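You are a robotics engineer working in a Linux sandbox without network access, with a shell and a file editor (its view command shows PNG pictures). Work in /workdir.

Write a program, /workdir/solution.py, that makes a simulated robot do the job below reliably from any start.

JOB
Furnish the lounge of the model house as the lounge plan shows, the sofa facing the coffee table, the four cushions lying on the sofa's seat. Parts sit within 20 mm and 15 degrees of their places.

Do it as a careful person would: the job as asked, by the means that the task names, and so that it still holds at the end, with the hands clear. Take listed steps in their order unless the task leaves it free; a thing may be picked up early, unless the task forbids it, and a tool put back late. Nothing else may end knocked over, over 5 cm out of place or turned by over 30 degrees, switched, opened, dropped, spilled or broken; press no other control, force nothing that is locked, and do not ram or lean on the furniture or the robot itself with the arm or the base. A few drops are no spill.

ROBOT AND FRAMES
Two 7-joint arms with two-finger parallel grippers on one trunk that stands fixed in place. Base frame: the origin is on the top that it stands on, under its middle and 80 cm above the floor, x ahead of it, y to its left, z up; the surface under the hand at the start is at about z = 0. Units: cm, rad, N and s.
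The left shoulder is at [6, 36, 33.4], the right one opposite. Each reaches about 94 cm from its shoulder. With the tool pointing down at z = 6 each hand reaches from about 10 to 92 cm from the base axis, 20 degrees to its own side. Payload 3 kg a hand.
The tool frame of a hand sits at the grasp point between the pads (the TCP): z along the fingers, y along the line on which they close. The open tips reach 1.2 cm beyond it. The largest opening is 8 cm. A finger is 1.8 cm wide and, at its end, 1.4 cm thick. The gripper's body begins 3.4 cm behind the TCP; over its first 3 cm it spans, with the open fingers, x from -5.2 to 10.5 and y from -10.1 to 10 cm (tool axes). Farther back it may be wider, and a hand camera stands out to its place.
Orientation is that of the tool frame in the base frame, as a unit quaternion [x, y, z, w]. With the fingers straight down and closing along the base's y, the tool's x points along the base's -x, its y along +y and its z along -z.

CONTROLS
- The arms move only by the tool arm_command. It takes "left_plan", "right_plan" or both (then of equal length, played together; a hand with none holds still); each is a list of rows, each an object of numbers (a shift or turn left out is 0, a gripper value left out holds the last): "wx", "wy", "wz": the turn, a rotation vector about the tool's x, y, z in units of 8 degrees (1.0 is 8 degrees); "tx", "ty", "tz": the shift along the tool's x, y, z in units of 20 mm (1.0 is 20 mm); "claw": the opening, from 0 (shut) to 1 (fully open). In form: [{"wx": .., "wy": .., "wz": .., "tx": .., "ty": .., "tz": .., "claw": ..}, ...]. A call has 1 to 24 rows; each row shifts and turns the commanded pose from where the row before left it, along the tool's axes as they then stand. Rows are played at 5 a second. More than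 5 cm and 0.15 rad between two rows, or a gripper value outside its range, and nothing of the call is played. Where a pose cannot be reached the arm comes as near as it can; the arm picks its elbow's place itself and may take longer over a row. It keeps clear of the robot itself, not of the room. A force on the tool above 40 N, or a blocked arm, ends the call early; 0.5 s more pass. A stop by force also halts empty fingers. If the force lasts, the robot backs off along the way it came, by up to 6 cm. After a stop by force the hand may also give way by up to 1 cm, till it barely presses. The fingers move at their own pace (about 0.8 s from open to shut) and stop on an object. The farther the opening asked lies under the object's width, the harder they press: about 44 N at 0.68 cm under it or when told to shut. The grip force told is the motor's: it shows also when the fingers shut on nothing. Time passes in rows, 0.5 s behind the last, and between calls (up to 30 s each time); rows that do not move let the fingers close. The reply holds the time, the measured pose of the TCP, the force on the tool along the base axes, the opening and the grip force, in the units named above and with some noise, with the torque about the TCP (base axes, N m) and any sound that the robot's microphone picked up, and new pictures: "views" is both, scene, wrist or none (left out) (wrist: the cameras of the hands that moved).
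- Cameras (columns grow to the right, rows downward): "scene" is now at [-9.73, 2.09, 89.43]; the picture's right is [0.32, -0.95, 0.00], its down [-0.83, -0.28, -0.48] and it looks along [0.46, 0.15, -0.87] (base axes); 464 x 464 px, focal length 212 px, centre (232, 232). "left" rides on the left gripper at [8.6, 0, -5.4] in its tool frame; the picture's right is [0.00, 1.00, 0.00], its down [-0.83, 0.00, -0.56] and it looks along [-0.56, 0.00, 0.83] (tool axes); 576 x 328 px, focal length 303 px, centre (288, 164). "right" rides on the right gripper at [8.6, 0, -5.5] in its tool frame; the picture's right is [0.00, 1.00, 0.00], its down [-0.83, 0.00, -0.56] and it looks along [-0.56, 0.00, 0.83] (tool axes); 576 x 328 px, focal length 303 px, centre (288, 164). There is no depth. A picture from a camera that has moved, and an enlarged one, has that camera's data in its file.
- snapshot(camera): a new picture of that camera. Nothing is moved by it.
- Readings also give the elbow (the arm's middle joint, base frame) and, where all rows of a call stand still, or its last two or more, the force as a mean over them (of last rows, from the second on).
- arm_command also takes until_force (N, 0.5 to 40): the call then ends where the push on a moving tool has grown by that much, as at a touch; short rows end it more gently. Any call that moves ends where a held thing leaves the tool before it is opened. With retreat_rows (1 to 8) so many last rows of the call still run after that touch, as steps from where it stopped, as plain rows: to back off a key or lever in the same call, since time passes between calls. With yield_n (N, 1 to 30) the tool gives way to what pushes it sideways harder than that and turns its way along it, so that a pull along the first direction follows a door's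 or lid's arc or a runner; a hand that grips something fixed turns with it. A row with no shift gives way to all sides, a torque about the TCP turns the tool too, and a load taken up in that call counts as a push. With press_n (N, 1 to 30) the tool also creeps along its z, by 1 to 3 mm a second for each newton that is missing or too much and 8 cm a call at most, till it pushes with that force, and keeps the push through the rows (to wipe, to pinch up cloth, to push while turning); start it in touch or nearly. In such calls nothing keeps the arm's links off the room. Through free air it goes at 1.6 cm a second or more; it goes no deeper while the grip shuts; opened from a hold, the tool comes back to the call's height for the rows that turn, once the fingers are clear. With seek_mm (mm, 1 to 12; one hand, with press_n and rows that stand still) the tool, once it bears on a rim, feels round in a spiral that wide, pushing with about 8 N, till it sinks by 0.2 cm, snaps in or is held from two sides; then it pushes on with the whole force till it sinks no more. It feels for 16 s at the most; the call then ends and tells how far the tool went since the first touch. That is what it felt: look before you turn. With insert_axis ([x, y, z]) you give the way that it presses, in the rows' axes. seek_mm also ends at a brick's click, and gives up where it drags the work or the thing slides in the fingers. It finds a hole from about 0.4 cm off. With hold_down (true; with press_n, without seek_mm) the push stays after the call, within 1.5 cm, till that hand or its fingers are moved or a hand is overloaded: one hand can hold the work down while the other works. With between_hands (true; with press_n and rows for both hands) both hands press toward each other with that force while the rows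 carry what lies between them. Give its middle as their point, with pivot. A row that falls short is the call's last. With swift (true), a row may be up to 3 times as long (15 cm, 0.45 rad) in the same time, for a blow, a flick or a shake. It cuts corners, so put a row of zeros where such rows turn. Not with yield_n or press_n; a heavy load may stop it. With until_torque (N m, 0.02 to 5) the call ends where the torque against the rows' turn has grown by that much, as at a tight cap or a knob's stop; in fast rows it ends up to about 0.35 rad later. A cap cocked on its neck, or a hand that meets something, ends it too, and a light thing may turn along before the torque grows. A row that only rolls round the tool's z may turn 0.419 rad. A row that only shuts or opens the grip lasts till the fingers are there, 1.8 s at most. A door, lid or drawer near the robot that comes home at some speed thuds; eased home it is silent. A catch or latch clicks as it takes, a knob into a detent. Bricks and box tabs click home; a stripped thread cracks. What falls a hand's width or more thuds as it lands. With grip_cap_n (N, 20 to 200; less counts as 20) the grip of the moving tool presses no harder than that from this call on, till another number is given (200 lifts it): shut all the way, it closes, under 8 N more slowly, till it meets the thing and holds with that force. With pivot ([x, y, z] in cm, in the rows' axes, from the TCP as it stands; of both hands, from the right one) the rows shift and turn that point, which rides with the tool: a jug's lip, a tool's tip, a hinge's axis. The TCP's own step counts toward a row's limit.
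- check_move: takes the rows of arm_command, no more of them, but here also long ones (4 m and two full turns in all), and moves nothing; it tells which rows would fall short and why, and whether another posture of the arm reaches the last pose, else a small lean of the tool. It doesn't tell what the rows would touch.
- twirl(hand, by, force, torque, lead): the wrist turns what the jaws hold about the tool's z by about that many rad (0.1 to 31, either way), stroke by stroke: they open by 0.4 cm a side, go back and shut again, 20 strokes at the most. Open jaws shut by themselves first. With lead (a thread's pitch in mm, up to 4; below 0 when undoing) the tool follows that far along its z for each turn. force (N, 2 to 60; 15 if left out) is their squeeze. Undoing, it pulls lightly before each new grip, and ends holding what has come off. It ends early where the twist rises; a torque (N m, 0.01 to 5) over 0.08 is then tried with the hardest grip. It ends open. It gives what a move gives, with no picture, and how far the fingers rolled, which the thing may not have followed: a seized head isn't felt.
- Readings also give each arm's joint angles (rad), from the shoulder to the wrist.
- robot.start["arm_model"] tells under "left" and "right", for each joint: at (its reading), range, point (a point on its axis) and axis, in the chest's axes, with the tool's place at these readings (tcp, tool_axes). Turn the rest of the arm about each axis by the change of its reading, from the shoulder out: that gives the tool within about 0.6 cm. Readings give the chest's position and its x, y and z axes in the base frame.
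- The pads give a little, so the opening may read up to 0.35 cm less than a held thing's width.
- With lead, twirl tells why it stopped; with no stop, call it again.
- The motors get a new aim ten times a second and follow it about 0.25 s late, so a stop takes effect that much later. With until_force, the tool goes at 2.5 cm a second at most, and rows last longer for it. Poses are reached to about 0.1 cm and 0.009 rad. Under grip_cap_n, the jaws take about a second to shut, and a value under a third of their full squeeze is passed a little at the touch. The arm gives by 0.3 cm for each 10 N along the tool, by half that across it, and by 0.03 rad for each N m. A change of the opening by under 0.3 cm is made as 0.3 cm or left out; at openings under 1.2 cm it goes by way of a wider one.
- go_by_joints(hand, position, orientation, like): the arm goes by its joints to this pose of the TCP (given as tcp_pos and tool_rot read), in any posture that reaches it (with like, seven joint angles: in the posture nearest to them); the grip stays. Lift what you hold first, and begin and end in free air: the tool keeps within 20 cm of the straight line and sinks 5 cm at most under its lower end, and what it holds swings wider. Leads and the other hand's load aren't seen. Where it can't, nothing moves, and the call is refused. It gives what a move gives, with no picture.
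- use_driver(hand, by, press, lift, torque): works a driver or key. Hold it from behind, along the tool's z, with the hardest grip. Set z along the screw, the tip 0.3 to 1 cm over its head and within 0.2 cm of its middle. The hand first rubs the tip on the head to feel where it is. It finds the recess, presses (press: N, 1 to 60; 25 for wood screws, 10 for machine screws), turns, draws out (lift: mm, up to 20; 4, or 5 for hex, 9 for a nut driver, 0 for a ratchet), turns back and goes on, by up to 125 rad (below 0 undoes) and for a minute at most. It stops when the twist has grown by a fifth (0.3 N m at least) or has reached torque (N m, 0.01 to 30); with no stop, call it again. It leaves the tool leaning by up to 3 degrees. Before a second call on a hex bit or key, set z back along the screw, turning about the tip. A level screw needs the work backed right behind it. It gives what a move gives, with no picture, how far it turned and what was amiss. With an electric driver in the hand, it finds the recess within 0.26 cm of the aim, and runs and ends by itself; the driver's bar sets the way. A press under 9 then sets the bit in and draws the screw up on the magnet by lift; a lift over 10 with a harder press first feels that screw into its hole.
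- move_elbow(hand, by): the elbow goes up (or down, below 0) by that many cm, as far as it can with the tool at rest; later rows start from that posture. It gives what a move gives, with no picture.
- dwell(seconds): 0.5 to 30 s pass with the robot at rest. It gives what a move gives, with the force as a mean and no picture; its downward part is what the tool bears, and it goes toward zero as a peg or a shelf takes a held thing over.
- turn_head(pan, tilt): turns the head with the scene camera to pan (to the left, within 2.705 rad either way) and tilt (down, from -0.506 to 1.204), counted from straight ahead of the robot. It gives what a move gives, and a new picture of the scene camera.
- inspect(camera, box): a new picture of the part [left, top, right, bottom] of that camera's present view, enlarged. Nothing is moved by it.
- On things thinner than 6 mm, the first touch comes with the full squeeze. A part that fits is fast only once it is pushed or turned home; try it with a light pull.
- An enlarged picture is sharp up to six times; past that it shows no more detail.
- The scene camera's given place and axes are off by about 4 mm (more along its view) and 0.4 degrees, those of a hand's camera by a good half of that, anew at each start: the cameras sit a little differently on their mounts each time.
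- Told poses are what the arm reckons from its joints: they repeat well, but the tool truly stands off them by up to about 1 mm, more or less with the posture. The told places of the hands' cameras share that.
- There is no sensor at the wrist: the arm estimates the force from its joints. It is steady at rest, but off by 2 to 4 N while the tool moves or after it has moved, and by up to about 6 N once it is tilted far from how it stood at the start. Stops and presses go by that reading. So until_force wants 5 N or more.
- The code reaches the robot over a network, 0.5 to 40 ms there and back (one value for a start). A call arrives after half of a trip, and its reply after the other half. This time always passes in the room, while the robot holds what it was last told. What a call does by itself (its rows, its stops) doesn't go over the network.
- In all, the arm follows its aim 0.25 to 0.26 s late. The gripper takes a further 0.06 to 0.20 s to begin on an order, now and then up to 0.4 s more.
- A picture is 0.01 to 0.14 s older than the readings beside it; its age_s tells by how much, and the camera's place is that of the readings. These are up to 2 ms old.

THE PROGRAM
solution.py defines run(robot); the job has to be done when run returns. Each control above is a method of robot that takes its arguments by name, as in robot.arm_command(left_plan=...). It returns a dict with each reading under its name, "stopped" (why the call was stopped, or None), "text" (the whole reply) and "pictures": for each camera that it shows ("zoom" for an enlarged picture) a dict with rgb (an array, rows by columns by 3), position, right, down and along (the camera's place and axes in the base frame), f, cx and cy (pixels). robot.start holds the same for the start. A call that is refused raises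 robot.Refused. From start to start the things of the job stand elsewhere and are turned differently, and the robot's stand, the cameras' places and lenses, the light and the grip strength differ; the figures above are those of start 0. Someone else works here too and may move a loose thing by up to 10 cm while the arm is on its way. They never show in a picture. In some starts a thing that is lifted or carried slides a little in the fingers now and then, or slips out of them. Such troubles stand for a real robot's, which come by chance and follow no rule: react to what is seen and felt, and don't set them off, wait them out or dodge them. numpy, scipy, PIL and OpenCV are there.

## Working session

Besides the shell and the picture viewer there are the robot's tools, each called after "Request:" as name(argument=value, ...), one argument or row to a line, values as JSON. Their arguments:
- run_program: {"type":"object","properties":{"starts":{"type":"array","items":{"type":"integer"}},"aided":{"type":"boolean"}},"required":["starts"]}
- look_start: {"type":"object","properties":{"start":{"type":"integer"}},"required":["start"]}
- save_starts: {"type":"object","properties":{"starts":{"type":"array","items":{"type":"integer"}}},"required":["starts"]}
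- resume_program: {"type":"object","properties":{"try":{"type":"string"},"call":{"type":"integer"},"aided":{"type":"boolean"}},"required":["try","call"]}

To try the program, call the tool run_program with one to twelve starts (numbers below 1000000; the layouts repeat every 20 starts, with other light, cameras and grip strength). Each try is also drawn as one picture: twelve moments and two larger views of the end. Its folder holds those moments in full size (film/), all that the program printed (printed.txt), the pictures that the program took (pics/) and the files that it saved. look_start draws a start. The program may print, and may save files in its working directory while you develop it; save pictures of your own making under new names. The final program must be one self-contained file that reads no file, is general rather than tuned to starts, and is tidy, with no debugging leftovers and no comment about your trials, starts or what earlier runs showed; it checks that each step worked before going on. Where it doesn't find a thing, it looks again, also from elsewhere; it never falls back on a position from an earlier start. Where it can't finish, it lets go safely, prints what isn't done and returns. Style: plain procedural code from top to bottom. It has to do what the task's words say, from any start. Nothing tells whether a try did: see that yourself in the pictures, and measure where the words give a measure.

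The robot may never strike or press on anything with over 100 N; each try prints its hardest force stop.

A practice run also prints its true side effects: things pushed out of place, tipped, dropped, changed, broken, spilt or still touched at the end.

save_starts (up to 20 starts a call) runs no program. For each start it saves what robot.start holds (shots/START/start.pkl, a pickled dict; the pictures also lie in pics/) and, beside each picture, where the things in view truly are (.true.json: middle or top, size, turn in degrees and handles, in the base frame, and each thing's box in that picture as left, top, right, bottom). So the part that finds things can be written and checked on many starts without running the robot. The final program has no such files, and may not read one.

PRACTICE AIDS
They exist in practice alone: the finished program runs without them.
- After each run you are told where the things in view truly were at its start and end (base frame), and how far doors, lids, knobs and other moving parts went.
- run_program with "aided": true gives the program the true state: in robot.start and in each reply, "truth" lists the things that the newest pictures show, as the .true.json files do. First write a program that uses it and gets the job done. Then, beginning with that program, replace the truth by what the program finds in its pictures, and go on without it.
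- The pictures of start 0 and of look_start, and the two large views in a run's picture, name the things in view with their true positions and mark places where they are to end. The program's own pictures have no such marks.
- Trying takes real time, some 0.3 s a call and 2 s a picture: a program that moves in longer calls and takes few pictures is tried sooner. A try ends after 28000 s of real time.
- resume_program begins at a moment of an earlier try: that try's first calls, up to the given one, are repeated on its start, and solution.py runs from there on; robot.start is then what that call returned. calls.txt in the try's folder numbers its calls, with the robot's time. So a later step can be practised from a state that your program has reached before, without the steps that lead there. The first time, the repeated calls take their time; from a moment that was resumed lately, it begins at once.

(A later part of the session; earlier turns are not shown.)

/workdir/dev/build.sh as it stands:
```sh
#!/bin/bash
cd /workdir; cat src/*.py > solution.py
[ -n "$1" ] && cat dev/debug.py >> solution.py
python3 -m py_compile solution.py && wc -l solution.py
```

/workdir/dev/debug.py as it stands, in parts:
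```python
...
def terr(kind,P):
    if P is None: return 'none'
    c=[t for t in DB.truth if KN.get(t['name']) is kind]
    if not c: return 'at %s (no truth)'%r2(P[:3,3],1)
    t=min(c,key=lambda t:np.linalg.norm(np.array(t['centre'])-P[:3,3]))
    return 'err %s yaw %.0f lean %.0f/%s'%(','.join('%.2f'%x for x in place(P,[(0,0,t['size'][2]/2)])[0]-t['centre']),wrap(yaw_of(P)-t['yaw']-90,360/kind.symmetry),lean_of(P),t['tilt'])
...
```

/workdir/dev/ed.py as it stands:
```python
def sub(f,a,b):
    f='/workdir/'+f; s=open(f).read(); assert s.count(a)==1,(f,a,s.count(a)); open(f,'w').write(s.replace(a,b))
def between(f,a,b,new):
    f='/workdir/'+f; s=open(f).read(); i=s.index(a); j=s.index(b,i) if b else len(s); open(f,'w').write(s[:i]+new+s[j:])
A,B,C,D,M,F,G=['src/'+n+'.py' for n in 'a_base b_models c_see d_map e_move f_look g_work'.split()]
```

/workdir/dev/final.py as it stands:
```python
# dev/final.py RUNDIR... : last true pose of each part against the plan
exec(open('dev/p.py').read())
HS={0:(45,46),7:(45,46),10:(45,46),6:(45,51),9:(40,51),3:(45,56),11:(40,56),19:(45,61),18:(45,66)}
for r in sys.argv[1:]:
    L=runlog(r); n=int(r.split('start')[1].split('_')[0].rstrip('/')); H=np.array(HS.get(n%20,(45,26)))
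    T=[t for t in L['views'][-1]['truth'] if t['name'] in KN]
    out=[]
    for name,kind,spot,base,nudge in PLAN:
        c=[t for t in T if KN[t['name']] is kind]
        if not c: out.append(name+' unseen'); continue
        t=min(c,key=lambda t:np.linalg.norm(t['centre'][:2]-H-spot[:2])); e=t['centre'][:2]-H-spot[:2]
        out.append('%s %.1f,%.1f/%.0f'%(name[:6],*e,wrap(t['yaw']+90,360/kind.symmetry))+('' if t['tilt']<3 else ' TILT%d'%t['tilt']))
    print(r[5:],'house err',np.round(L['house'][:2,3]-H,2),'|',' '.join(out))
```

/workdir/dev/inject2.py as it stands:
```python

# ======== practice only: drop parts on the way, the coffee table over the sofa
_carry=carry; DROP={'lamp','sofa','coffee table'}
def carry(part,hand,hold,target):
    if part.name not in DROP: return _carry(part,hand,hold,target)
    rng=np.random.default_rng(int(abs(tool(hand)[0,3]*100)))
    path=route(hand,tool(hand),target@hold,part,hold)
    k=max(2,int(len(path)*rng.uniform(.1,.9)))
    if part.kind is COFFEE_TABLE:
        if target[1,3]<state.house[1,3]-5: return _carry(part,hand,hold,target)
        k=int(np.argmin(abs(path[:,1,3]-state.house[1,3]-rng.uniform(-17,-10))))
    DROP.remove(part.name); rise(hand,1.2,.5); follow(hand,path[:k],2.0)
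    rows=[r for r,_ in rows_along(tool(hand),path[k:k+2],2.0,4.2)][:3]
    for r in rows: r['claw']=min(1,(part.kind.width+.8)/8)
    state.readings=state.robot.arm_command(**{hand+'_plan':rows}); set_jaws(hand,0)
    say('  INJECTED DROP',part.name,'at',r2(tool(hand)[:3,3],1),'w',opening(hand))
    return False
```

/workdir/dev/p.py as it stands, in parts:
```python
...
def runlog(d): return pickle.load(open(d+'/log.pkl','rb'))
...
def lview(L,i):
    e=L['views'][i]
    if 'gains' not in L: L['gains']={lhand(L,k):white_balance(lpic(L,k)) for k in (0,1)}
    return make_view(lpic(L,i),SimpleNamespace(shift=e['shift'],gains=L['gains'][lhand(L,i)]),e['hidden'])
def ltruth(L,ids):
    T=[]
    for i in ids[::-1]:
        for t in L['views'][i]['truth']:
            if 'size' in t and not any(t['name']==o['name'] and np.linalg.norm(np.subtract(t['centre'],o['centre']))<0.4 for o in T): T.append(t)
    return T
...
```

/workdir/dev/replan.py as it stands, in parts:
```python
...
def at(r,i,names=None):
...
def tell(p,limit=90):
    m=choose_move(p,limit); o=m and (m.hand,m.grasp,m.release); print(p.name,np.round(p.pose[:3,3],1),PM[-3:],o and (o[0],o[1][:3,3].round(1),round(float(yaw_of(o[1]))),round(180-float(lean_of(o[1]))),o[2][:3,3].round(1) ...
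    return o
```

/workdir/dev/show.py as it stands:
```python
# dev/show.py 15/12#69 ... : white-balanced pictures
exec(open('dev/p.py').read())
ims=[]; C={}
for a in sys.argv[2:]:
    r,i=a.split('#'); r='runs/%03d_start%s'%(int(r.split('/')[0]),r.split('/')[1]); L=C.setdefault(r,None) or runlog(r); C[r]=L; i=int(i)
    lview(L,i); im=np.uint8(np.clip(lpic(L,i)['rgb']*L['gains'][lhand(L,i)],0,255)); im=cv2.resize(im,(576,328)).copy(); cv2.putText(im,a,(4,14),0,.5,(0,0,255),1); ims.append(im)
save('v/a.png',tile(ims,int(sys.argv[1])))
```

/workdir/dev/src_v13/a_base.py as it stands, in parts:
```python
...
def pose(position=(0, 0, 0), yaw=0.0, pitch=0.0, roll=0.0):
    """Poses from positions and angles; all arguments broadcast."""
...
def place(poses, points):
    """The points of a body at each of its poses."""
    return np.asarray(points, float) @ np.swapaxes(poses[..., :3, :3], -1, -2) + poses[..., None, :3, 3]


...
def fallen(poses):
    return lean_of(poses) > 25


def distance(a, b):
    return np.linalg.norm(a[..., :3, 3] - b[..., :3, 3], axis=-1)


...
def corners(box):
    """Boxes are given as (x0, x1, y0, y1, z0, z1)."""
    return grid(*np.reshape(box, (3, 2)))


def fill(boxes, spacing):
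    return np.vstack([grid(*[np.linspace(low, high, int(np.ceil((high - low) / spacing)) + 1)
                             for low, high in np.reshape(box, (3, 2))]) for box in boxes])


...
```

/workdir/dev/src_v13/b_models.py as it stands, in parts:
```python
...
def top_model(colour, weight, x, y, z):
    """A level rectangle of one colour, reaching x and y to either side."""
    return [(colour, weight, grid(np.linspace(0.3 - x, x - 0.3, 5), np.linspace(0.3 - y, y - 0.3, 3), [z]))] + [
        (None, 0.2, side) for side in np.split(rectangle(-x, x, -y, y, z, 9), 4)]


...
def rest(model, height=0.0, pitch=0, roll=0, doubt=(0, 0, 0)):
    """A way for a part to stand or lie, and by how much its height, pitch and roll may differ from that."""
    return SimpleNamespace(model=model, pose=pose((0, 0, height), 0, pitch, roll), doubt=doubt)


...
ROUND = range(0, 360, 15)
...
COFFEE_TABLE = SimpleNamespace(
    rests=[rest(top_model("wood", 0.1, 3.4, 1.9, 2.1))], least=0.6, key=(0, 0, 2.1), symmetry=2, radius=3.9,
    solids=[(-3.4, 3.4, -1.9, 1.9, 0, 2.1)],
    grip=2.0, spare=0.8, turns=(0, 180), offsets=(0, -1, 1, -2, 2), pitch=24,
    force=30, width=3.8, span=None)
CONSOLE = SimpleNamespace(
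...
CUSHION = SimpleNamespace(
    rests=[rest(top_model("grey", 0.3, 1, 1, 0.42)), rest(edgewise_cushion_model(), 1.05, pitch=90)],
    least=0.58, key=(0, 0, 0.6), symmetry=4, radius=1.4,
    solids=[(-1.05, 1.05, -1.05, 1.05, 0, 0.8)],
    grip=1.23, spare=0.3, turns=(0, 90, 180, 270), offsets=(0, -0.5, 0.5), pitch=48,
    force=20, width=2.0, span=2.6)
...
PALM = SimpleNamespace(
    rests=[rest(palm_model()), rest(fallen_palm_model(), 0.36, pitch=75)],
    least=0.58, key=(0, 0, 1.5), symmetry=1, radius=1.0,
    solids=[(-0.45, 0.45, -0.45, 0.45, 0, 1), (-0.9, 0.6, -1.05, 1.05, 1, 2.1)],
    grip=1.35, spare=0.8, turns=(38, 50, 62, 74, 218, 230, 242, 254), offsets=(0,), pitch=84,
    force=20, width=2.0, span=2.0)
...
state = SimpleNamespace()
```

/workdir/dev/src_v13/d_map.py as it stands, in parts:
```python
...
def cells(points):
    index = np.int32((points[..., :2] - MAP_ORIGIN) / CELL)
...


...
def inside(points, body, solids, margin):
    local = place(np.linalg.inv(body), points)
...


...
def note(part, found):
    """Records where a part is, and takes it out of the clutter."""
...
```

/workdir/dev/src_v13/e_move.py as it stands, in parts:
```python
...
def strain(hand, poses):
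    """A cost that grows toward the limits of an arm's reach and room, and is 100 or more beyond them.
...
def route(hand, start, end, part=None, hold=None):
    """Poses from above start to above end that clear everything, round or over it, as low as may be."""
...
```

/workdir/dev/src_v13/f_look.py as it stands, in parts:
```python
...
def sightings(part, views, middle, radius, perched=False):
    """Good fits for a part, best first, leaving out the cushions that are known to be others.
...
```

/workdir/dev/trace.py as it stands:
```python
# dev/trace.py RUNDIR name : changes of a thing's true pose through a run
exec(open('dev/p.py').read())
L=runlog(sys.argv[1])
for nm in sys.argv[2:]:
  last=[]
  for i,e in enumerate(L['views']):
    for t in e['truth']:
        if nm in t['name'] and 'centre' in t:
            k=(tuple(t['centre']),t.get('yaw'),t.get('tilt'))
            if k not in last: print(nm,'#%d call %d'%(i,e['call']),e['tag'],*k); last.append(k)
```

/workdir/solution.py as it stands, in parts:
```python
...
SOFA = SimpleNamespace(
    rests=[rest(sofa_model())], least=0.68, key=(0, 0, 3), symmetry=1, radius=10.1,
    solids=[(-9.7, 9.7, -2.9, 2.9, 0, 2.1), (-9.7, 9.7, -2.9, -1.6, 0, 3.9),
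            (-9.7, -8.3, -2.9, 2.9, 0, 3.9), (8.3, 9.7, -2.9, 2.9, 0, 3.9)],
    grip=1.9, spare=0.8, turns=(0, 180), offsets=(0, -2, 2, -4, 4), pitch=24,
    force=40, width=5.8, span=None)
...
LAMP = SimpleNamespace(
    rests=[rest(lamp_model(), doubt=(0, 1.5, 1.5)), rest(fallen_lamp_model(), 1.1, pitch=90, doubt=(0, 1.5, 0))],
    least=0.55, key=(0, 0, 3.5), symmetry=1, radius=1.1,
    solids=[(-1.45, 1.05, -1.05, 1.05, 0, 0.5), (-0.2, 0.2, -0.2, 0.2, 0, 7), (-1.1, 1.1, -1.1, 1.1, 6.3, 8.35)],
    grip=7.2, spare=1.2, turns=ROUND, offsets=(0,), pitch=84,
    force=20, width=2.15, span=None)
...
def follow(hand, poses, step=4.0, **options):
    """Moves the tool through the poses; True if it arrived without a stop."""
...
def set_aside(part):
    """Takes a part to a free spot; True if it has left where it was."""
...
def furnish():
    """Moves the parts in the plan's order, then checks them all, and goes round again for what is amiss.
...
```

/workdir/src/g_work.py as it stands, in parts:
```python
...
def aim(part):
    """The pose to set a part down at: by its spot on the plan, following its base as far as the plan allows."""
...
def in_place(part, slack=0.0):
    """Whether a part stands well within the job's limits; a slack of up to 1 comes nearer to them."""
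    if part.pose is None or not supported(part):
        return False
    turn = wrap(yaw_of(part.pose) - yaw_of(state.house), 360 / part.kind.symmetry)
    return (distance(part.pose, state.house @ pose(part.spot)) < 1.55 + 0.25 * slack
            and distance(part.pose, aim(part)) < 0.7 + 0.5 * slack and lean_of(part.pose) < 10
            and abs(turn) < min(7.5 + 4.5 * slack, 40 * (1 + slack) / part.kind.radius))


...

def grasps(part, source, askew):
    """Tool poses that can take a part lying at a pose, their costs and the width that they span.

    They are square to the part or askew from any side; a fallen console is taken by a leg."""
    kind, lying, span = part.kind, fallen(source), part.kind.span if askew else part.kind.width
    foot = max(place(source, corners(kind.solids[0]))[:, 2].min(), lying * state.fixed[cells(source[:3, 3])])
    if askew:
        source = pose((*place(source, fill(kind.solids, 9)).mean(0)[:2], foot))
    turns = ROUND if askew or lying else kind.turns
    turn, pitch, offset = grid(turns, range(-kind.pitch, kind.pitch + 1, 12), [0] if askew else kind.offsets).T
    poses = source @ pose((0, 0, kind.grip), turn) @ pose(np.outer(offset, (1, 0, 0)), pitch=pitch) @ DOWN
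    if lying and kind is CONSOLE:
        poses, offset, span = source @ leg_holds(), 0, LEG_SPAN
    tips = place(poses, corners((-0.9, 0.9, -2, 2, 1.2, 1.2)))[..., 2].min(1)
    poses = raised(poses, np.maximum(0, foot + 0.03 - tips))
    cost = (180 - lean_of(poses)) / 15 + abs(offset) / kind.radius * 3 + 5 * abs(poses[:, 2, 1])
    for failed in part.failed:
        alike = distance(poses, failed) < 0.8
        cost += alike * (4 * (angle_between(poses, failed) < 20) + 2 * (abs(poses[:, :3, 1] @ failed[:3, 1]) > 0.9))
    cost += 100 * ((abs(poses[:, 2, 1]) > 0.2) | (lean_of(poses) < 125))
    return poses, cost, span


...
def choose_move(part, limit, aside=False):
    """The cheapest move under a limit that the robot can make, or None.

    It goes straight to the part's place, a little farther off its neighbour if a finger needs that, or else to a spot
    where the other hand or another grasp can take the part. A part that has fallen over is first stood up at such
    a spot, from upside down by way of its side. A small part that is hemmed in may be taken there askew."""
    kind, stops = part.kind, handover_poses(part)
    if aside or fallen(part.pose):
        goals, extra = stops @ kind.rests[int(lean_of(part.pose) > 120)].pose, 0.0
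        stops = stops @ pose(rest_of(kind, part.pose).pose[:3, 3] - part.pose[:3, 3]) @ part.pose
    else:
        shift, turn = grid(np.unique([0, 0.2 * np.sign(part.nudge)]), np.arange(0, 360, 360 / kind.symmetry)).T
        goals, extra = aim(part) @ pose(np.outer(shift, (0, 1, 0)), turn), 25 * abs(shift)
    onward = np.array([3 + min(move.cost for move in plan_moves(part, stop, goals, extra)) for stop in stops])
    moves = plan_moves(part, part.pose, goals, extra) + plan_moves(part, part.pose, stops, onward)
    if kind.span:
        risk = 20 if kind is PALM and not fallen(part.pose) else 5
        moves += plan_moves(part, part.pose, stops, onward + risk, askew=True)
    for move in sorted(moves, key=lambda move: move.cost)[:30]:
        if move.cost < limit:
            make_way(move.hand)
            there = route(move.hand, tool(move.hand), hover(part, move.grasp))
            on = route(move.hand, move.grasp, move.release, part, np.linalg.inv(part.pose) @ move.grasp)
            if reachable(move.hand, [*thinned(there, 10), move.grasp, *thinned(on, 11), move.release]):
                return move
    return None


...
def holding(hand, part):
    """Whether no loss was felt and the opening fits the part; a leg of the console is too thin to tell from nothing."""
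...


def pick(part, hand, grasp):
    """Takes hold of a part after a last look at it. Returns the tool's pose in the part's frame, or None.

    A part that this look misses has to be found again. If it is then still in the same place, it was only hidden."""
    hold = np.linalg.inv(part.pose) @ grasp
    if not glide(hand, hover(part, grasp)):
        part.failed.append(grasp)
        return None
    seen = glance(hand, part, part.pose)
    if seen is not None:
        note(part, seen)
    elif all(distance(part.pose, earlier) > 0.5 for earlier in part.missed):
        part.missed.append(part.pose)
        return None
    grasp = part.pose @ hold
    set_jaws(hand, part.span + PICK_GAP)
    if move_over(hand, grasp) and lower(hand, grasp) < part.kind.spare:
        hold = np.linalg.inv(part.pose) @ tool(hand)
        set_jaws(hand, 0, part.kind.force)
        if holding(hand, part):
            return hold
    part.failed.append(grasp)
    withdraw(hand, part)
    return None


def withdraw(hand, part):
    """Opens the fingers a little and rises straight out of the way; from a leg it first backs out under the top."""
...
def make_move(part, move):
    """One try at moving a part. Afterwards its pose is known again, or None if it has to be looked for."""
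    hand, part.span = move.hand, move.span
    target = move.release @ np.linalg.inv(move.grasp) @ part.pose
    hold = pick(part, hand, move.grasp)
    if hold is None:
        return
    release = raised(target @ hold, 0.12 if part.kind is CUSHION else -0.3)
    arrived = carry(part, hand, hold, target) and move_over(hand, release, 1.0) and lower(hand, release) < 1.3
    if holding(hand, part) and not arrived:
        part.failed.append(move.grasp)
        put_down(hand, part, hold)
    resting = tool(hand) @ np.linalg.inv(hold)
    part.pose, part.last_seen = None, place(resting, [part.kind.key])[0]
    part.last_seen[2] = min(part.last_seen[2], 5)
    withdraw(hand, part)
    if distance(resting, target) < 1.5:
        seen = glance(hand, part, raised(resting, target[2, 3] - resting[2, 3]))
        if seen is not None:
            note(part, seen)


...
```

Request:
run_program(
  starts=[188,190,192,193,195,199],
  aided=true,
)

```text
start 188: the program ran to its end; ended at 1107 s after 690 calls; force stops 0; side effects: none; picture: runs/046_start188/film.png
truly, at the start (base frame, cm): miniature grey sofa middle [30.0, 28.0, 3.2], turned 0.0 degrees; miniature console table middle [35.2, -15.9, 1.9], turned -86.0 degrees; miniature floor lamp middle [46.5, -30.8, 4.3], turned 83.0 degrees; miniature coffee table middle [35.9, -21.7, 1.1], turned -98.0 degrees; miniature box tree middle [59.7, 16.3, 12.8], turned -90.0 degrees; keep box lid middle [65.6, -35.0, 5.9], turned to -0.0 degrees (shut 0.0, open 105.0); miniature log middle [58.7, 17.0, 4.4], turned -90.0 degrees; miniature armchair middle [48.0, -24.5, 1.8], turned -10.0 degrees; miniature log middle [58.9, 17.8, 4.7], turned -90.0 degrees; model house middle [45.0, 26.0, 20.6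], turned -90.0 degrees; floor veneer strip middle [51.4, -30.2, 0.1], turned 0.0 degrees; wooden keep box middle [66.0, -35.0, 2.8], turned -90.0 degrees; miniature log middle [59.0, 18.5, 4.4], turned -90.0 degrees; floor veneer strip middle [52.0, -35.7, 0.1], turned 2.0 degrees; miniature log middle [58.7, 18.4, 3.5], turned -90.0 degrees; resin armchair print middle [48.5, -46.1, 2.2], turned 0.0 degrees
truly, at the end (base frame, cm): miniature grey sofa middle [43.9, 16.2, 3.2], turned -91.0 degrees; miniature cushion middle [37.8, 17.6, 3.7], turned -91.0 degrees; miniature cushion middle [45.7, 17.6, 3.7], turned 89.0 degrees; miniature cushion middle [42.0, 17.5, 3.7], turned 179.0 degrees; miniature cushion middle [49.4, 17.4, 3.7], turned 89.0 degrees; miniature console table middle [43.6, 9.5, 3.1], turned -90.0 degrees; miniature potted palm middle [46.9, 9.8, 6.0], turned -93.0 degrees; miniature floor lamp middle [54.3, 9.3, 5.4], turned -89.0 degrees; miniature coffee table middle [44.0, 24.2, 2.3], turned -90.0 degrees
truly, parts that move: keep box lid turns from 0 (shut) to 105 (open) degrees: -0 at the start, -0 to -0 on the way, -0 at the end; engraver hood turns from 0 (shut) to 135 (open) degrees: -0 at the start, -0 to -0 on the way, -0 at the end; right work clamp turns from 0 (shut) to 90 (open) degrees: 90 at the start, 90 to 90 on the way, 90 at the end; curing box door turns from 0 (shut) to 115 (open) degrees: 0 at the start, 0 to 0 on the way, 0 at the end; miniature lamp switch slides from 0 (shut) to 4 (open) mm: 0 at the start, 0 to 0 on the way, 0 at the end
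The lounge is furnished as the plan shows.

start 190: the program ran to its end; ended at 1151 s after 869 calls; force stops 0; side effects: none; picture: runs/046_start190/film.png
truly, at the start (base frame, cm): miniature grey sofa middle [30.0, 48.0, 3.2], turned 0.0 degrees; miniature console table middle [36.4, 6.0, 1.9], turned -98.0 degrees; miniature floor lamp middle [33.6, -3.5, 4.2], turned -12.0 degrees; miniature coffee table middle [39.1, -2.2, 1.1], turned 8.0 degrees; miniature box tree middle [59.7, 36.3, 12.8], turned -90.0 degrees; model house middle [45.0, 46.0, 20.6], turned -90.0 degrees; miniature log middle [58.9, 37.8, 4.7], turned -90.0 degrees; miniature log middle [58.7, 37.0, 4.4], turned -90.0 degrees; miniature log middle [59.0, 38.5, 4.4], turned -90.0 degrees; miniature log middle [58.7, 38.4, 3.5], turned -90.0 degrees; miniature log middle [59.0, 36.5, 3.4], turned -90.0 degrees; miniature log middle [58.9, 39.0, 3.4], turned -90.0 degrees; keep box lid middle [65.6, -15.0, 5.9], turned to -0.0 degrees (shut 0.0, open 105.0); miniature armchair middle [48.0, -4.5, 1.8], turned -10.0 degrees; wooden keep box middle [66.0, -15.0, 2.8], turned -90.0 degrees; floor veneer strip middle [52.0, -12.5, 0.1], turned 0.0 degrees
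truly, at the end (base frame, cm): miniature grey sofa middle [44.3, 35.9, 3.2], turned -90.0 degrees; miniature cushion middle [38.6, 37.3, 3.7], turned -90.0 degrees; miniature cushion middle [42.2, 37.6, 3.7], turned 0.0 degrees; miniature cushion middle [46.2, 37.3, 3.7], turned 0.0 degrees; miniature cushion middle [50.0, 37.2, 3.7], turned -1.0 degrees; miniature console table middle [36.4, 6.0, 1.9], turned -98.0 degrees; miniature floor lamp middle [54.3, 29.1, 5.4], turned -90.0 degrees; miniature coffee table middle [43.2, 29.6, 2.3], turned 81.0 degrees
truly, parts that move: keep box lid turns from 0 (shut) to 105 (open) degrees: -0 at the start, -0 to -0 on the way, -0 at the end; curing box door turns from 0 (shut) to 115 (open) degrees: 0 at the start, 0 to 0 on the way, 0 at the end; miniature lamp switch slides from 0 (shut) to 4 (open) mm: 0 at the start, 0 to 0 on the way, 0 at the end
Not done: coffee table, console, palm

start 192: the program ran to its end; ended at 1142 s after 720 calls; force stops 0; side effects: none; picture: runs/046_start192/film.png
truly, at the start (base frame, cm): miniature grey sofa middle [30.0, 28.0, 3.2], turned 0.0 degrees; miniature cushion middle [19.1, -28.6, 0.5], turned -105.0 degrees; miniature console table middle [34.5, -13.7, 1.9], turned -85.0 degrees; miniature floor lamp middle [41.7, -32.1, 4.2], turned 156.0 degrees; miniature coffee table middle [39.3, -22.0, 1.1], turned -25.0 degrees; miniature box tree middle [59.7, 16.3, 12.8], turned -90.0 degrees; miniature log middle [58.7, 17.0, 4.4], turned -90.0 degrees; miniature log middle [58.9, 17.8, 4.7], turned -90.0 degrees; miniature log middle [59.0, 18.5, 4.4], turned -90.0 degrees; model house middle [45.0, 26.0, 20.6], turned -90.0 degrees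; miniature log middle [58.7, 18.4, 3.5], turned -90.0 degrees; resin armchair print middle [48.5, -46.1, 2.2], turned 0.0 degrees; keep box lid middle [65.6, -35.0, 5.9], turned to -0.0 degrees (shut 0.0, open 105.0); soft dusting brush middle [37.5, -39.6, 0.5], turned -1.0 degrees; floor veneer strip middle [52.0, -35.7, 0.1], turned 2.0 degrees; floor veneer strip middle [52.0, -32.5, 0.1], turned 0.0 degrees
truly, at the end (base frame, cm): miniature grey sofa middle [44.0, 15.9, 3.2], turned -90.0 degrees; miniature cushion middle [38.1, 17.2, 3.7], turned -90.0 degrees; miniature cushion middle [45.8, 17.1, 3.7], turned -180.0 degrees; miniature cushion middle [41.7, 17.2, 3.7], turned -89.0 degrees; miniature cushion middle [49.5, 17.2, 3.7], turned 91.0 degrees; miniature console table middle [43.7, 9.4, 3.1], turned 90.0 degrees; miniature potted palm middle [47.1, 9.2, 6.0], turned -88.0 degrees; miniature floor lamp middle [54.1, 9.4, 5.4], turned -82.0 degrees; miniature coffee table middle [44.0, 24.1, 2.3], turned 90.0 degrees
truly, parts that move: keep box lid turns from 0 (shut) to 105 (open) degrees: -0 at the start, -0 to -0 on the way, -0 at the end; curing box door turns from 0 (shut) to 115 (open) degrees: 0 at the start, 0 to 0 on the way, 0 at the end; engraver hood turns from 0 (shut) to 135 (open) degrees: -0 at the start, -0 to -0 on the way, -0 at the end; right work clamp turns from 0 (shut) to 90 (open) degrees: 90 at the start, 90 to 90 on the way, 90 at the end; miniature lamp switch slides from 0 (shut) to 4 (open) mm: 0 at the start, 0 to 0 on the way, 0 at the end
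The lounge is furnished as the plan shows.

start 193: the program ran to its end; ended at 839 s after 626 calls; force stops 0; side effects: none; picture: runs/046_start193/film.png
truly, at the start (base frame, cm): miniature grey sofa middle [30.0, 28.0, 3.2], turned 0.0 degrees; miniature console table middle [37.1, -14.1, 1.9], turned -99.0 degrees; miniature floor lamp middle [27.5, -17.4, 4.2], turned -121.0 degrees; miniature coffee table middle [40.2, -24.2, 1.1], turned -92.0 degrees; miniature box tree middle [59.7, 16.3, 12.8], turned -90.0 degrees; keep box lid middle [65.6, -35.0, 5.9], turned to -0.0 degrees (shut 0.0, open 105.0); model house middle [45.0, 26.0, 20.6], turned -90.0 degrees; miniature log middle [58.9, 17.8, 4.7], turned -90.0 degrees; miniature log middle [58.7, 17.0, 4.4], turned -90.0 degrees; miniature armchair middle [48.0, -24.5, 1.8], turned -10.0 degrees; miniature log middle [59.0, 18.5, 4.4], turned -90.0 degrees; miniature log middle [58.7, 18.4, 3.5], turned -90.0 degrees; miniature log middle [59.0, 16.5, 3.4], turned -90.0 degrees; floor veneer strip middle [51.2, -31.4, 0.1], turned -3.0 degrees; miniature log middle [58.9, 19.0, 3.4], turned -90.0 degrees; floor veneer strip middle [52.0, -35.7, 0.1], turned 2.0 degrees
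truly, at the end (base frame, cm): miniature grey sofa middle [44.2, 15.9, 3.2], turned -89.0 degrees; miniature cushion middle [49.7, 17.4, 3.7], turned 1.0 degrees; miniature cushion middle [42.3, 17.2, 3.7], turned 179.0 degrees; miniature cushion middle [46.1, 17.3, 3.7], turned 0.0 degrees; miniature cushion middle [38.2, 17.1, 3.7], turned 1.0 degrees; miniature console table middle [37.1, -14.1, 1.9], turned -99.0 degrees; miniature potted palm middle [32.8, -21.9, 1.1], turned 50.0 degrees; miniature floor lamp middle [54.3, 9.3, 5.4], turned -90.0 degrees; miniature coffee table middle [43.2, 11.0, 2.3], turned -90.0 degrees
truly, parts that move: keep box lid turns from 0 (shut) to 105 (open) degrees: -0 at the start, -0 to -0 on the way, -0 at the end; engraver hood turns from 0 (shut) to 135 (open) degrees: -0 at the start, -0 to -0 on the way, -0 at the end; right work clamp turns from 0 (shut) to 90 (open) degrees: 90 at the start, 90 to 90 on the way, 90 at the end; curing box door turns from 0 (shut) to 115 (open) degrees: 0 at the start, 0 to 0 on the way, 0 at the end; miniature lamp switch slides from 0 (shut) to 4 (open) mm: 0 at the start, 0 to 0 on the way, 0 at the end
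Not done: coffee table, console, palm

start 195: the program ran to its end; ended at 1290 s after 848 calls; force stops 0; side effects: none; picture: runs/046_start195/film.png
truly, at the start (base frame, cm): miniature grey sofa middle [30.0, 28.0, 3.2], turned 0.0 degrees; miniature console table middle [32.7, -15.8, 1.9], turned -89.0 degrees; miniature floor lamp middle [45.7, -31.7, 4.2], turned 35.0 degrees; miniature coffee table middle [38.9, -21.8, 1.1], turned -91.0 degrees; miniature box tree middle [59.7, 16.3, 12.8], turned -90.0 degrees; miniature log middle [58.9, 17.8, 4.7], turned -90.0 degrees; miniature log middle [58.7, 17.0, 4.4], turned -90.0 degrees; miniature log middle [59.0, 18.5, 4.4], turned -90.0 degrees; miniature log middle [58.7, 18.4, 3.5], turned -90.0 degrees; model house middle [45.0, 26.0, 20.6], turned -90.0 degrees; resin armchair print middle [48.5, -46.1, 2.2], turned 0.0 degrees; keep box lid middle [65.6, -35.0, 5.9], turned to -0.0 degrees (shut 0.0, open 105.0); soft dusting brush middle [37.5, -39.6, 0.5], turned -1.0 degrees; floor veneer strip middle [52.0, -35.7, 0.1], turned 2.0 degrees; miniature armchair middle [48.0, -24.5, 1.8], turned -10.0 degrees; floor veneer strip middle [52.0, -32.5, 0.1], turned 0.0 degrees
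truly, at the end (base frame, cm): miniature grey sofa middle [44.0, 15.9, 3.2], turned -89.0 degrees; miniature cushion middle [38.3, 17.3, 3.7], turned 91.0 degrees; miniature cushion middle [42.2, 17.2, 3.7], turned -179.0 degrees; miniature cushion middle [45.7, 17.2, 3.7], turned 1.0 degrees; miniature cushion middle [50.1, 17.3, 3.7], turned 0.0 degrees; miniature console table middle [44.0, 9.7, 3.1], turned 91.0 degrees; miniature potted palm middle [47.0, 9.5, 6.0], turned -86.0 degrees; miniature floor lamp middle [54.2, 9.1, 5.4], turned -91.0 degrees; miniature coffee table middle [43.9, 24.2, 2.3], turned -90.0 degrees
truly, parts that move: keep box lid turns from 0 (shut) to 105 (open) degrees: -0 at the start, -0 to -0 on the way, -0 at the end; curing box door turns from 0 (shut) to 115 (open) degrees: 0 at the start, 0 to 0 on the way, 0 at the end; engraver hood turns from 0 (shut) to 135 (open) degrees: -0 at the start, -0 to -0 on the way, -0 at the end; right work clamp turns from 0 (shut) to 90 (open) degrees: 90 at the start, 90 to 90 on the way, 90 at the end; miniature lamp switch slides from 0 (shut) to 4 (open) mm: -0 at the start, -0 to -0 on the way, 0 at the end
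The lounge is furnished as the plan shows.

start 199: the program ran to its end; ended at 3151 s after 2554 calls; force stops 0; side effects: none; picture: runs/046_start199/film.png
truly, at the start (base frame, cm): miniature grey sofa middle [30.0, 63.0, 3.2], turned 0.0 degrees; miniature cushion middle [48.5, 4.3, 0.5], turned 136.0 degrees; miniature console table middle [32.6, 18.2, 1.9], turned -109.0 degrees; miniature floor lamp middle [32.2, 0.7, 4.2], turned -175.0 degrees; miniature coffee table middle [40.8, 8.0, 1.1], turned 12.0 degrees; miniature box tree middle [59.7, 51.3, 12.8], turned -90.0 degrees; model house middle [45.0, 61.0, 20.6], turned -90.0 degrees; keep box lid middle [65.6, 0.0, 5.9], turned to -0.0 degrees (shut 0.0, open 105.0); miniature dining chair middle [39.0, 75.8, 3.5], turned -90.0 degrees; miniature log middle [58.9, 52.8, 4.7], turned -90.0 degrees; miniature dining chair middle [42.4, 76.0, 3.5], turned -90.0 degrees; miniature log middle [58.7, 52.0, 4.4], turned -90.0 degrees; miniature log middle [59.0, 53.5, 4.4], turned -90.0 degrees; miniature log middle [58.7, 53.4, 3.5], turned -90.0 degrees; miniature dining chair middle [45.9, 75.9, 3.5], turned -90.0 degrees; miniature armchair middle [48.0, 10.5, 1.8], turned -10.0 degrees
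truly, at the end (base frame, cm): miniature grey sofa middle [44.0, 50.3, 3.2], turned -92.0 degrees; miniature cushion middle [49.7, 51.5, 3.7], turned 89.0 degrees; miniature cushion middle [45.9, 52.3, 3.7], turned 91.0 degrees; miniature cushion middle [41.8, 51.8, 3.7], turned -2.0 degrees; miniature cushion middle [38.2, 51.9, 3.7], turned 88.0 degrees; miniature console table middle [44.0, 44.7, 3.1], turned 91.0 degrees; miniature potted palm middle [41.0, 3.0, 1.1], turned 98.0 degrees; miniature floor lamp middle [54.2, 44.2, 5.4], turned -91.0 degrees; miniature coffee table middle [43.0, 46.6, 3.9], turned -1.0 degrees
truly, parts that move: keep box lid turns from 0 (shut) to 105 (open) degrees: -0 at the start, -0 to -0 on the way, -0 at the end; miniature lamp switch slides from 0 (shut) to 4 (open) mm: 0 at the start, 0 to 0 on the way, 0 at the end; curing box door turns from 0 (shut) to 115 (open) degrees: 0 at the start, 0 to 0 on the way, 0 at the end
Not done: coffee table, palm
```

```bash
cd /workdir; for d in runs/046_*; do echo == $d; grep -a "INJECTED\|plan coffee\|MOVED coffee" $d/log.txt | cut -c1-140 | head -9; python3 dev/trace.py $d coffee | tail -4; done; python3 dev/final.py runs/046_*
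```

```text
== runs/046_start188
[ 91]   INJECTED DROP lamp at [42.9, -11.9, 12.3] w 0.0
[137]   INJECTED DROP sofa at [38.3, 20.9, 4.6] w 1.25
[339]  plan coffee table direct/via [3.5, 6.7] left pick [36.8, -21.9, 2.0] yaw -7 lean 0 drop [45.0, 24.2, 3.2] yaw 0 lean 0
[354]   INJECTED DROP coffee table at [44.3, 14.1, 8.4] w 0.0
[359] MOVED coffee table False t=726 clock 600
[393]  plan coffee table direct/via [8.2, 11.4] left pick [42.9, 8.4, 3.2] yaw -1 lean 0 drop [44.0, 24.2, 3.2] yaw 0 lean 0
[413] MOVED coffee table True t=796 clock 659
coffee #0 call 4 calib  (35.9, -21.7, 1.1) -98.0 0
coffee #73 call 363 scan  (42.9, 8.5, 2.3) -91.0 0
coffee #86 call 413 glance coffee table (44.0, 24.2, 2.3) -90.0 0
== runs/046_start190
[ 86]   INJECTED DROP lamp at [38.8, 16.6, 11.7] w 0.0
[260]   INJECTED DROP sofa at [32.6, 37.9, 4.8] w 1.22
[491]  plan coffee table direct/via [0.3, 3.3] left pick [39.0, -2.2, 2.0] yaw -82 lean 0 drop [44.1, 44.2, 3.2] yaw -0 lean 0
[505]   INJECTED DROP coffee table at [43.6, 34.0, 8.6] w 0.0
[510] MOVED coffee table False t=845 clock 709
[520]  plan coffee table direct/via [123.2, 126.2] NONE
[573]  plan coffee table direct/via [123.2, 126.2] NONE
[623]  plan coffee table direct/via [123.2, 126.2] NONE
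[673]  plan coffee table direct/via [123.2, 126.2] NONE
coffee #0 call 4 calib  (39.1, -2.2, 1.1) 8.0 0
coffee #131 call 514 scan  (43.2, 29.6, 2.3) 81.0 0
== runs/046_start192
[ 92]   INJECTED DROP lamp at [47.6, 6.4, 10.7] w 0.0
[159]   INJECTED DROP sofa at [33.0, 25.4, 4.6] w 1.24
[337]  plan coffee table direct/via [0.8, 3.9] left pick [39.1, -22.0, 2.0] yaw -116 lean 0 drop [43.9, 24.2, 3.2] yaw -0 lean 0
[352]   INJECTED DROP coffee table at [43.2, 10.0, 8.2] w 0.0
[357] MOVED coffee table False t=707 clock 587
[368]  plan coffee table direct/via [1.0, 4.9] left pick [44.0, 7.1, 3.2] yaw -20 lean 0 drop [44.9, 24.2, 3.2] yaw -0 lean 0
[388] MOVED coffee table True t=755 clock 628
coffee #0 call 4 calib  (39.3, -22.0, 1.1) -25.0 0
coffee #73 call 361 scan  (43.2, 7.3, 2.3) 70.0 0
coffee #78 call 388 glance coffee table (44.0, 24.1, 2.3) 90.0 0
== runs/046_start193
[ 88]   INJECTED DROP lamp at [41.9, -3.2, 10.4] w 0.07
[160]   INJECTED DROP sofa at [43.2, 16.5, 4.6] w 1.24
[321]  plan coffee table direct/via [0.7, 3.7] left pick [40.1, -24.0, 2.0] yaw -2 lean 0 drop [44.0, 24.3, 3.2] yaw 0 lean 0
[336]   INJECTED DROP coffee table at [43.5, 16.1, 8.7] w 0.0
[341] MOVED coffee table False t=663 clock 547
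[351]  plan coffee table direct/via [122.5, 126.4] NONE
[427]  plan coffee table direct/via [122.5, 127.4] NONE
[470]  plan coffee table direct/via [122.5, 127.4] NONE
[510]  plan coffee table direct/via [122.5, 127.4] NONE
coffee #0 call 4 calib  (40.2, -24.2, 1.1) -92.0 0
coffee #73 call 345 scan  (43.2, 11.0, 2.3) -90.0 0
== runs/046_start195
[ 93]   INJECTED DROP lamp at [47.8, 5.8, 9.9] w 0.0
[161]   INJECTED DROP sofa at [33.6, 25.1, 4.6] w 1.24
[342]  plan coffee table direct/via [2.3, 5.8] left pick [41.1, -21.8, 2.0] yaw -1 lean 0 drop [46.0, 24.2, 3.2] yaw 0 lean 0
[356]   INJECTED DROP coffee table at [45.4, 9.9, 8.2] w 0.0
[361] MOVED coffee table False t=698 clock 596
[371]  plan coffee table direct/via [126.6, 130.7] NONE
[506]  plan coffee table direct/via [122.6, 125.7] NONE
[540]  plan coffee table direct/via [122.5, 125.6] NONE
[657] MOVED coffee table False t=1185 clock 1022
coffee #73 call 365 scan  (43.0, 4.8, 2.3) -90.0 0
coffee #144 call 657 glance coffee table (44.2, 2.1, 2.3) -90.0 0
coffee #150 call 689 glance coffee table (44.1, 1.9, 2.3) -90.0 0
coffee #180 call 817 glance coffee table (43.9, 24.2, 2.3) -90.0 0
== runs/046_start199
[ 88]   INJECTED DROP lamp at [44.2, 33.0, 10.7] w 0.0
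[147]   INJECTED DROP sofa at [43.8, 51.6, 4.6] w 1.23
[400]  plan coffee table direct/via [2.7, 7.3] left pick [40.3, 10.0, 2.0] yaw -78 lean 0 drop [41.9, 59.2, 3.2] yaw 0 lean 0
[414]   INJECTED DROP coffee table at [41.8, 50.9, 8.6] w 0.0
[419] MOVED coffee table False t=789 clock 672
coffee #501 call 1661 scan  (43.2, 47.3, 3.8) 0.0 34
coffee #506 call 1694 scan  (43.2, 47.4, 3.8) 0.0 34
coffee #649 call 2094 scan  (43.2, 47.5, 3.8) 0.0 35
coffee #682 call 2223 glance back grey cushion (43.0, 46.6, 3.9) -1.0 37
046_start188 house err [-0.04 -0.04] | lamp 0.0,0.1/1 sofa -0.1,0.7/-1 back b -0.4,1.2/-1 back g -0.3,1.4/-1 front  0.0,1.3/-1 front  -0.4,1.4/-1 coffee 0.0,-0.0/0 consol -0.4,-0.9/0 palm -0.6,-0.6/-3
046_start190 house err [0.06 0.03] | lamp 0.0,-0.1/0 sofa 0.3,0.4/0 back b 0.2,1.0/-1 back g 0.2,1.1/0 front  0.2,1.4/0 front  0.4,1.1/0 coffee -0.8,-14.6/-9 consol -7.6,-24.4/-8 palm unseen
046_start192 house err [-0.13  0.01] | lamp -0.1,0.2/8 sofa 0.0,0.4/0 back b -0.3,1.0/1 back g -0.2,0.9/0 front  -0.3,1.0/1 front  -0.1,1.0/0 coffee 0.0,-0.1/0 consol -0.3,-1.1/0 palm -0.4,-1.2/2
046_start193 house err [-0.03  0.09] | lamp 0.0,0.1/0 sofa 0.2,0.4/1 back b -0.1,1.2/1 back g 0.1,1.1/0 front  0.3,1.0/-1 front  0.0,0.9/1 coffee -0.8,-13.2/0 consol -6.9,-24.6/-9 palm -14.7,-32.3/140
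046_start195 house err [-0.   -0.01] | lamp -0.0,-0.1/-1 sofa 0.0,0.4/1 back b 0.3,1.1/0 back g -0.3,1.0/1 front  0.2,1.0/1 front  0.1,1.1/1 coffee -0.1,-0.0/0 consol 0.0,-0.8/1 palm -0.5,-0.9/4
046_start199 house err [-0.15  0.01] | lamp -0.0,0.0/-1 sofa 0.0,-0.2/-2 back b -0.1,0.3/-1 back g -0.1,1.1/1 front  -0.2,0.6/-2 front  0.0,0.7/-2 coffee -1.0,-12.6/89 TILT37 consol 0.0,-0.7/1 TILT3 palm -6.5,-42.4/-172
```

```bash
cd /workdir && cat > dev/sofaroute.py <<'E'
exec(open('dev/replan.py').read())
for r in 'runs/044_start182 runs/044_start183 runs/044_start186 runs/044_start187 runs/043_start178 runs/042_start159 runs/042_start171 runs/039_start149'.split():
    at(r,23); P=state.parts
    for n in ('lamp','coffee table'): note(P[n],aim(P[n]))
    p=P['sofa']; m=choose_move(p,90); hold=np.linalg.inv(p.pose)@m.grasp
    path=route(m.hand,m.grasp,m.release,p,hold); S=path@np.linalg.inv(hold); L=np.linalg.inv(state.house)@S
    over=[inside(place(s,fill([(-9.7,9.7,-2.9,2.9,0,0)],.5))*(1,1,0)+(0,0,2),P['coffee table'].pose,COFFEE_TABLE.solids,0).mean() for s in S]
    print(r[5:],state.house[:2,3].round(),m.hand,'%.1f'%m.cost,'zmax %.1f'%S[:,2,3].max(),'strain %.1f'%strain(m.hand,path).max(),'over',np.round(over,2).tolist(),'mid',L[len(L)//2,:2,3].round())
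E
python3 dev/sofaroute.py; python3 dev/show.py 3 46/199#501 46/190#131 46/193#73
```

```text
044_start182 [45. 26.] right 0.8 zmax 2.7 strain 0.0 over [0.0, 0.0, 0.0, 0.0, 0.0, 0.0, 0.0, 0.0, 0.0, 0.0] mid [-13. -13.]
044_start183 [45. 56.] left 2.8 zmax 4.8 strain 1.7 over [0.0, 0.0, 0.01, 0.18, 0.1, 0.0, 0.0, 0.0, 0.0, 0.0, 0.0] mid [-4. -8.]
044_start186 [45. 51.] left 9.4 zmax 4.8 strain 1.5 over [0.0, 0.0, 0.04, 0.08, 0.0, 0.0, 0.0, 0.0, 0.0] mid [ -4. -13.]
044_start187 [45. 46.] right 8.8 zmax 4.8 strain 1.7 over [0.0, 0.0, 0.0, 0.0, 0.0, 0.08, 0.14, 0.0, 0.0, 0.0] mid [-9. -6.]
043_start178 [45. 66.] left 0.8 zmax 4.8 strain 0.0 over [0.0, 0.0, 0.0, 0.0, 0.0, 0.0, 0.19, 0.04, 0.0, 0.0] mid [-9. -3.]
042_start159 [45. 61.] left 1.7 zmax 4.8 strain 0.7 over [0.0, 0.0, 0.0, 0.0, 0.02, 0.15, 0.19, 0.01, 0.0, 0.0] mid [-6. -3.]
042_start171 [40. 56.] left 15.6 zmax 4.8 strain 1.9 over [0.0, 0.0, 0.0, 0.0, 0.0, 0.0, 0.0, 0.03, 0.11, 0.06, 0.0, 0.0, 0.0, 0.0, 0.0] mid [-10.  -5.]
039_start149 [40. 51.] left 23.5 zmax 4.8 strain 1.7 over [0.0, 0.0, 0.0, 0.0, 0.0, 0.0, 0.0, 0.0, 0.01, 0.0, 0.0, 0.0, 0.0, 0.0, 0.0] mid [-15.  -4.]
```

View /workdir/v/a.png

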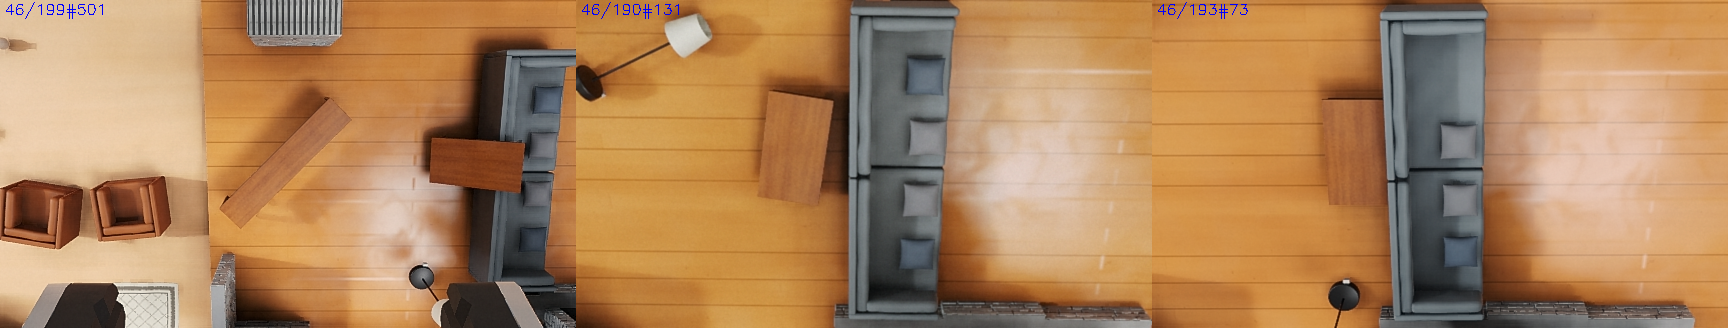

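```bash
cd /workdir && python3 - <<'E'
exec(open('dev/ed.py').read())
sub(B,'''    rests=[rest(top_model("wood", 0.1, 3.4, 1.9, 2.1))], least=0.6, key=(0, 0, 2.1), symmetry=2, radius=3.9,
''','''    rests=[rest(top_model("wood", 0.1, 3.4, 1.9, 2.1)),
           rest(top_model("wood", 0.1, 3.4, 1.9, 2.1), 1.7, pitch=33, doubt=(0.2, 4, 2))],
    least=0.6, key=(0, 0, 2.1), symmetry=2, radius=3.9,
''')
sub(B,"force=30, width=3.8, span=None)","force=30, width=3.8, span=6.8)")
between(G,'def grasps(','    turn, pitch, offset','''def grasps(part, source, askew):
    """Tool poses that can take a part lying at a pose, their costs and the width that they span.

    They are square to the part or askew: a small part from any side, a table from end to end.
    A fallen console is taken by a leg."""
    kind, lying, span = part.kind, fallen(source), part.kind.span if askew else part.kind.width
    foot = max(place(source, corners(kind.solids[0]))[:, 2].min(), lying * state.fixed[cells(source[:3, 3])])
    if askew and kind.radius < 2:
        source = pose((*place(source, fill(kind.solids, 9)).mean(0)[:2], foot))
    turns = ROUND if (askew or lying) and kind.radius < 2 else np.add(kind.turns, 90 * askew)
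''')
sub(G,"risk = 20 if kind is PALM and not fallen(part.pose) else 5","risk = 5 if kind is CUSHION or fallen(part.pose) else 20")
sub(G,"A small part that is hemmed in may be taken there askew.","A part that is hemmed in may be taken there askew.")
sub(G,"distance(part.pose, aim(part)) < 0.7 + 0.5 * slack and","distance(part.pose, aim(part)) < 0.7 + 1.6 * slack ** 2 and")
sub(G,'''    if holding(hand, part) and not arrived:
''','''    if not holding(hand, part):
        print(f"The {part.name} slipped out of the fingers.")
    elif not arrived:
''')
sub(G,'''    part.failed.append(grasp)
    withdraw(hand, part)
''','''    print(f"The fingers didn't get hold of the {part.name}.")
    part.failed.append(grasp)
    withdraw(hand, part)
''')
sub(G,'''        part.missed.append(part.pose)
''','''        print(f"The {part.name} isn't seen where it was.")
        part.missed.append(part.pose)
''')
E
cat > dev/tilt.py <<'E'
exec(open('dev/replan.py').read())
r='runs/046_start199'; L=runlog(r); n=0
for e in L['events']:
    if e[0]=='scan' and len(e[1])==4 and L['views'][e[1][0]]['call']>419 and n<9:
        T=ltruth(L,e[1]); t=[t for t in T if 'coffee' in t['name']]
        if t and np.linalg.norm(np.subtract(e[2][:2],t[0]['centre'][:2]))<12:
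            at(r,e[1][0]); p=state.parts['coffee table']; p.pose=None; V=[lview(L,i) for i in e[1]]; n+=1; t0=time.time()
            f=sightings(p,V,np.array(e[2]),4.5 if e[3]>1 else 16)
            print(e[1],np.round(e[2],1),e[3],t[0]['centre'],t[0]['tilt'],[('%.2f'%s,terr(p.kind,P,T).round(2).tolist()) for P,s in f[:2]],'%.1fs'%(time.time()-t0))
            if f and n<3: note(p,f[0][0]); tell(p)
for r,i in (('runs/046_start190',131),('runs/046_start193',73),('runs/046_start195',73)):
    at(r,i); tell(state.parts['coffee table'])
E
python3 dev/tilt.py
```

```text
[87, 88, 89, 90] [43.7 50.5  5. ] 2.0 [42.8, 45.8, 4.0] 43 [] 1.1s
[91, 92, 93, 94] [43.7 50.5  5. ] 1 [42.8, 45.8, 4.0] 43 [('0.77', [-0.09, -0.02, 0.02, 0.07, 43.09, 43.0]), ('0.61', [13.14, -8.0, 0.03, 54.68, 47.52, 43.0])] 4.4s
coffee table [42.3 46.3  3.3] [14.2, 19.0, 540.9] ('left', array([42.2, 46.4,  6.1]), -49, 19, array([37.5,  6.6,  2. ]), 45, 24)
[95, 96, 97, 98] [43.7 50.5  5. ] 1 [42.8, 45.8, 4.0] 43 [('0.81', [0.04, -0.1, 0.01, 0.21, 42.28, 43.0]), ('0.60', [0.15, 0.07, -1.75, -3.56, 0.0, 43.0])] 4.5s
[99, 100, 101, 102] [42.9 45.9  3.3] 2.0 [42.8, 45.8, 4.0] 43 [('0.84', [0.03, -0.1, 0.12, -0.09, 42.69, 43.0])] 1.1s
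[119, 120, 121, 122] [36.9 51.   1.2] 1 [42.8, 45.8, 4.0] 43 [('0.55', [-0.37, 0.38, -0.65, 0.61, 26.67, 43.0])] 4.4s
[139, 140, 141, 142] [36.9 51.   1.2] 1 [42.8, 45.8, 4.0] 43 [('0.77', [-0.04, 0.07, -0.02, 0.26, 43.03, 43.0])] 4.1s
[163, 164, 165, 166] [44.9 51.   3. ] 1.4 [42.8, 46.8, 4.0] 42 [] 1.1s
[167, 168, 169, 170] [44.  44.2  4.9] 1.4285714285714286 [42.8, 46.8, 4.0] 42 [] 1.0s
[171, 172, 173, 174] [43.7 50.5  5. ] 2.0 [42.8, 46.8, 4.0] 42 [] 1.1s
coffee table [43.2 29.6  1.2] [123.7, 127.2, 25.0] ('left', array([43.2, 29.6,  3.2]), -99, 0, array([39., -2.,  2.]), -135, 0)
coffee table [43.2 11.   1.2] [123.0, 128.2, 272.6] None
coffee table [43.   4.8  1.2] [0.6, 5.2, 27.5] ('right', array([43. ,  4.8,  3.2]), 0, 0, array([44. , 24.2,  3.2]), 0, 0)
```

```bash
cd /workdir && python3 - <<'E'
exec(open('dev/ed.py').read())
between(G,'def make_room(','def furnish(','''def riders(piece):
    """The smaller parts that stand on a piece."""
    return [other for other in state.parts.values() if other.pose is not None
            and other.kind.radius < piece.kind.radius and other.pose[2, 3] > piece.pose[2, 3] + 1
            and inside(other.pose[None, :3, 3], piece.pose, piece.kind.solids, 0.6)[0]]


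def make_room(part):
    """Sets aside the largest pieces that hem a part in or hide it, each after its riders, till the part can follow.

    The lamp is so tall that it can be in the hand's way from farther off."""
    near = [other for other in state.parts.values()
            if other is not part and other.kind is not SOFA and other.pose is not None
            and inside(part.last_seen[None], other.pose, other.kind.solids, 11 if other.kind is LAMP else 5)[0]]
    near.sort(key=lambda other: -np.ptp(fill(other.kind.solids, 9), axis=0).sum())
    for sequence in [(*riders(piece), piece, part) for piece in near[:2]]:
        if all(set_aside(each) for each in sequence):
            return


''')
E
dev/build.sh debug; cat dev/inject2.py >> solution.py; awk 'length>120{print FILENAME": "FNR}' src/*.py
```

```text
1311 solution.py
```

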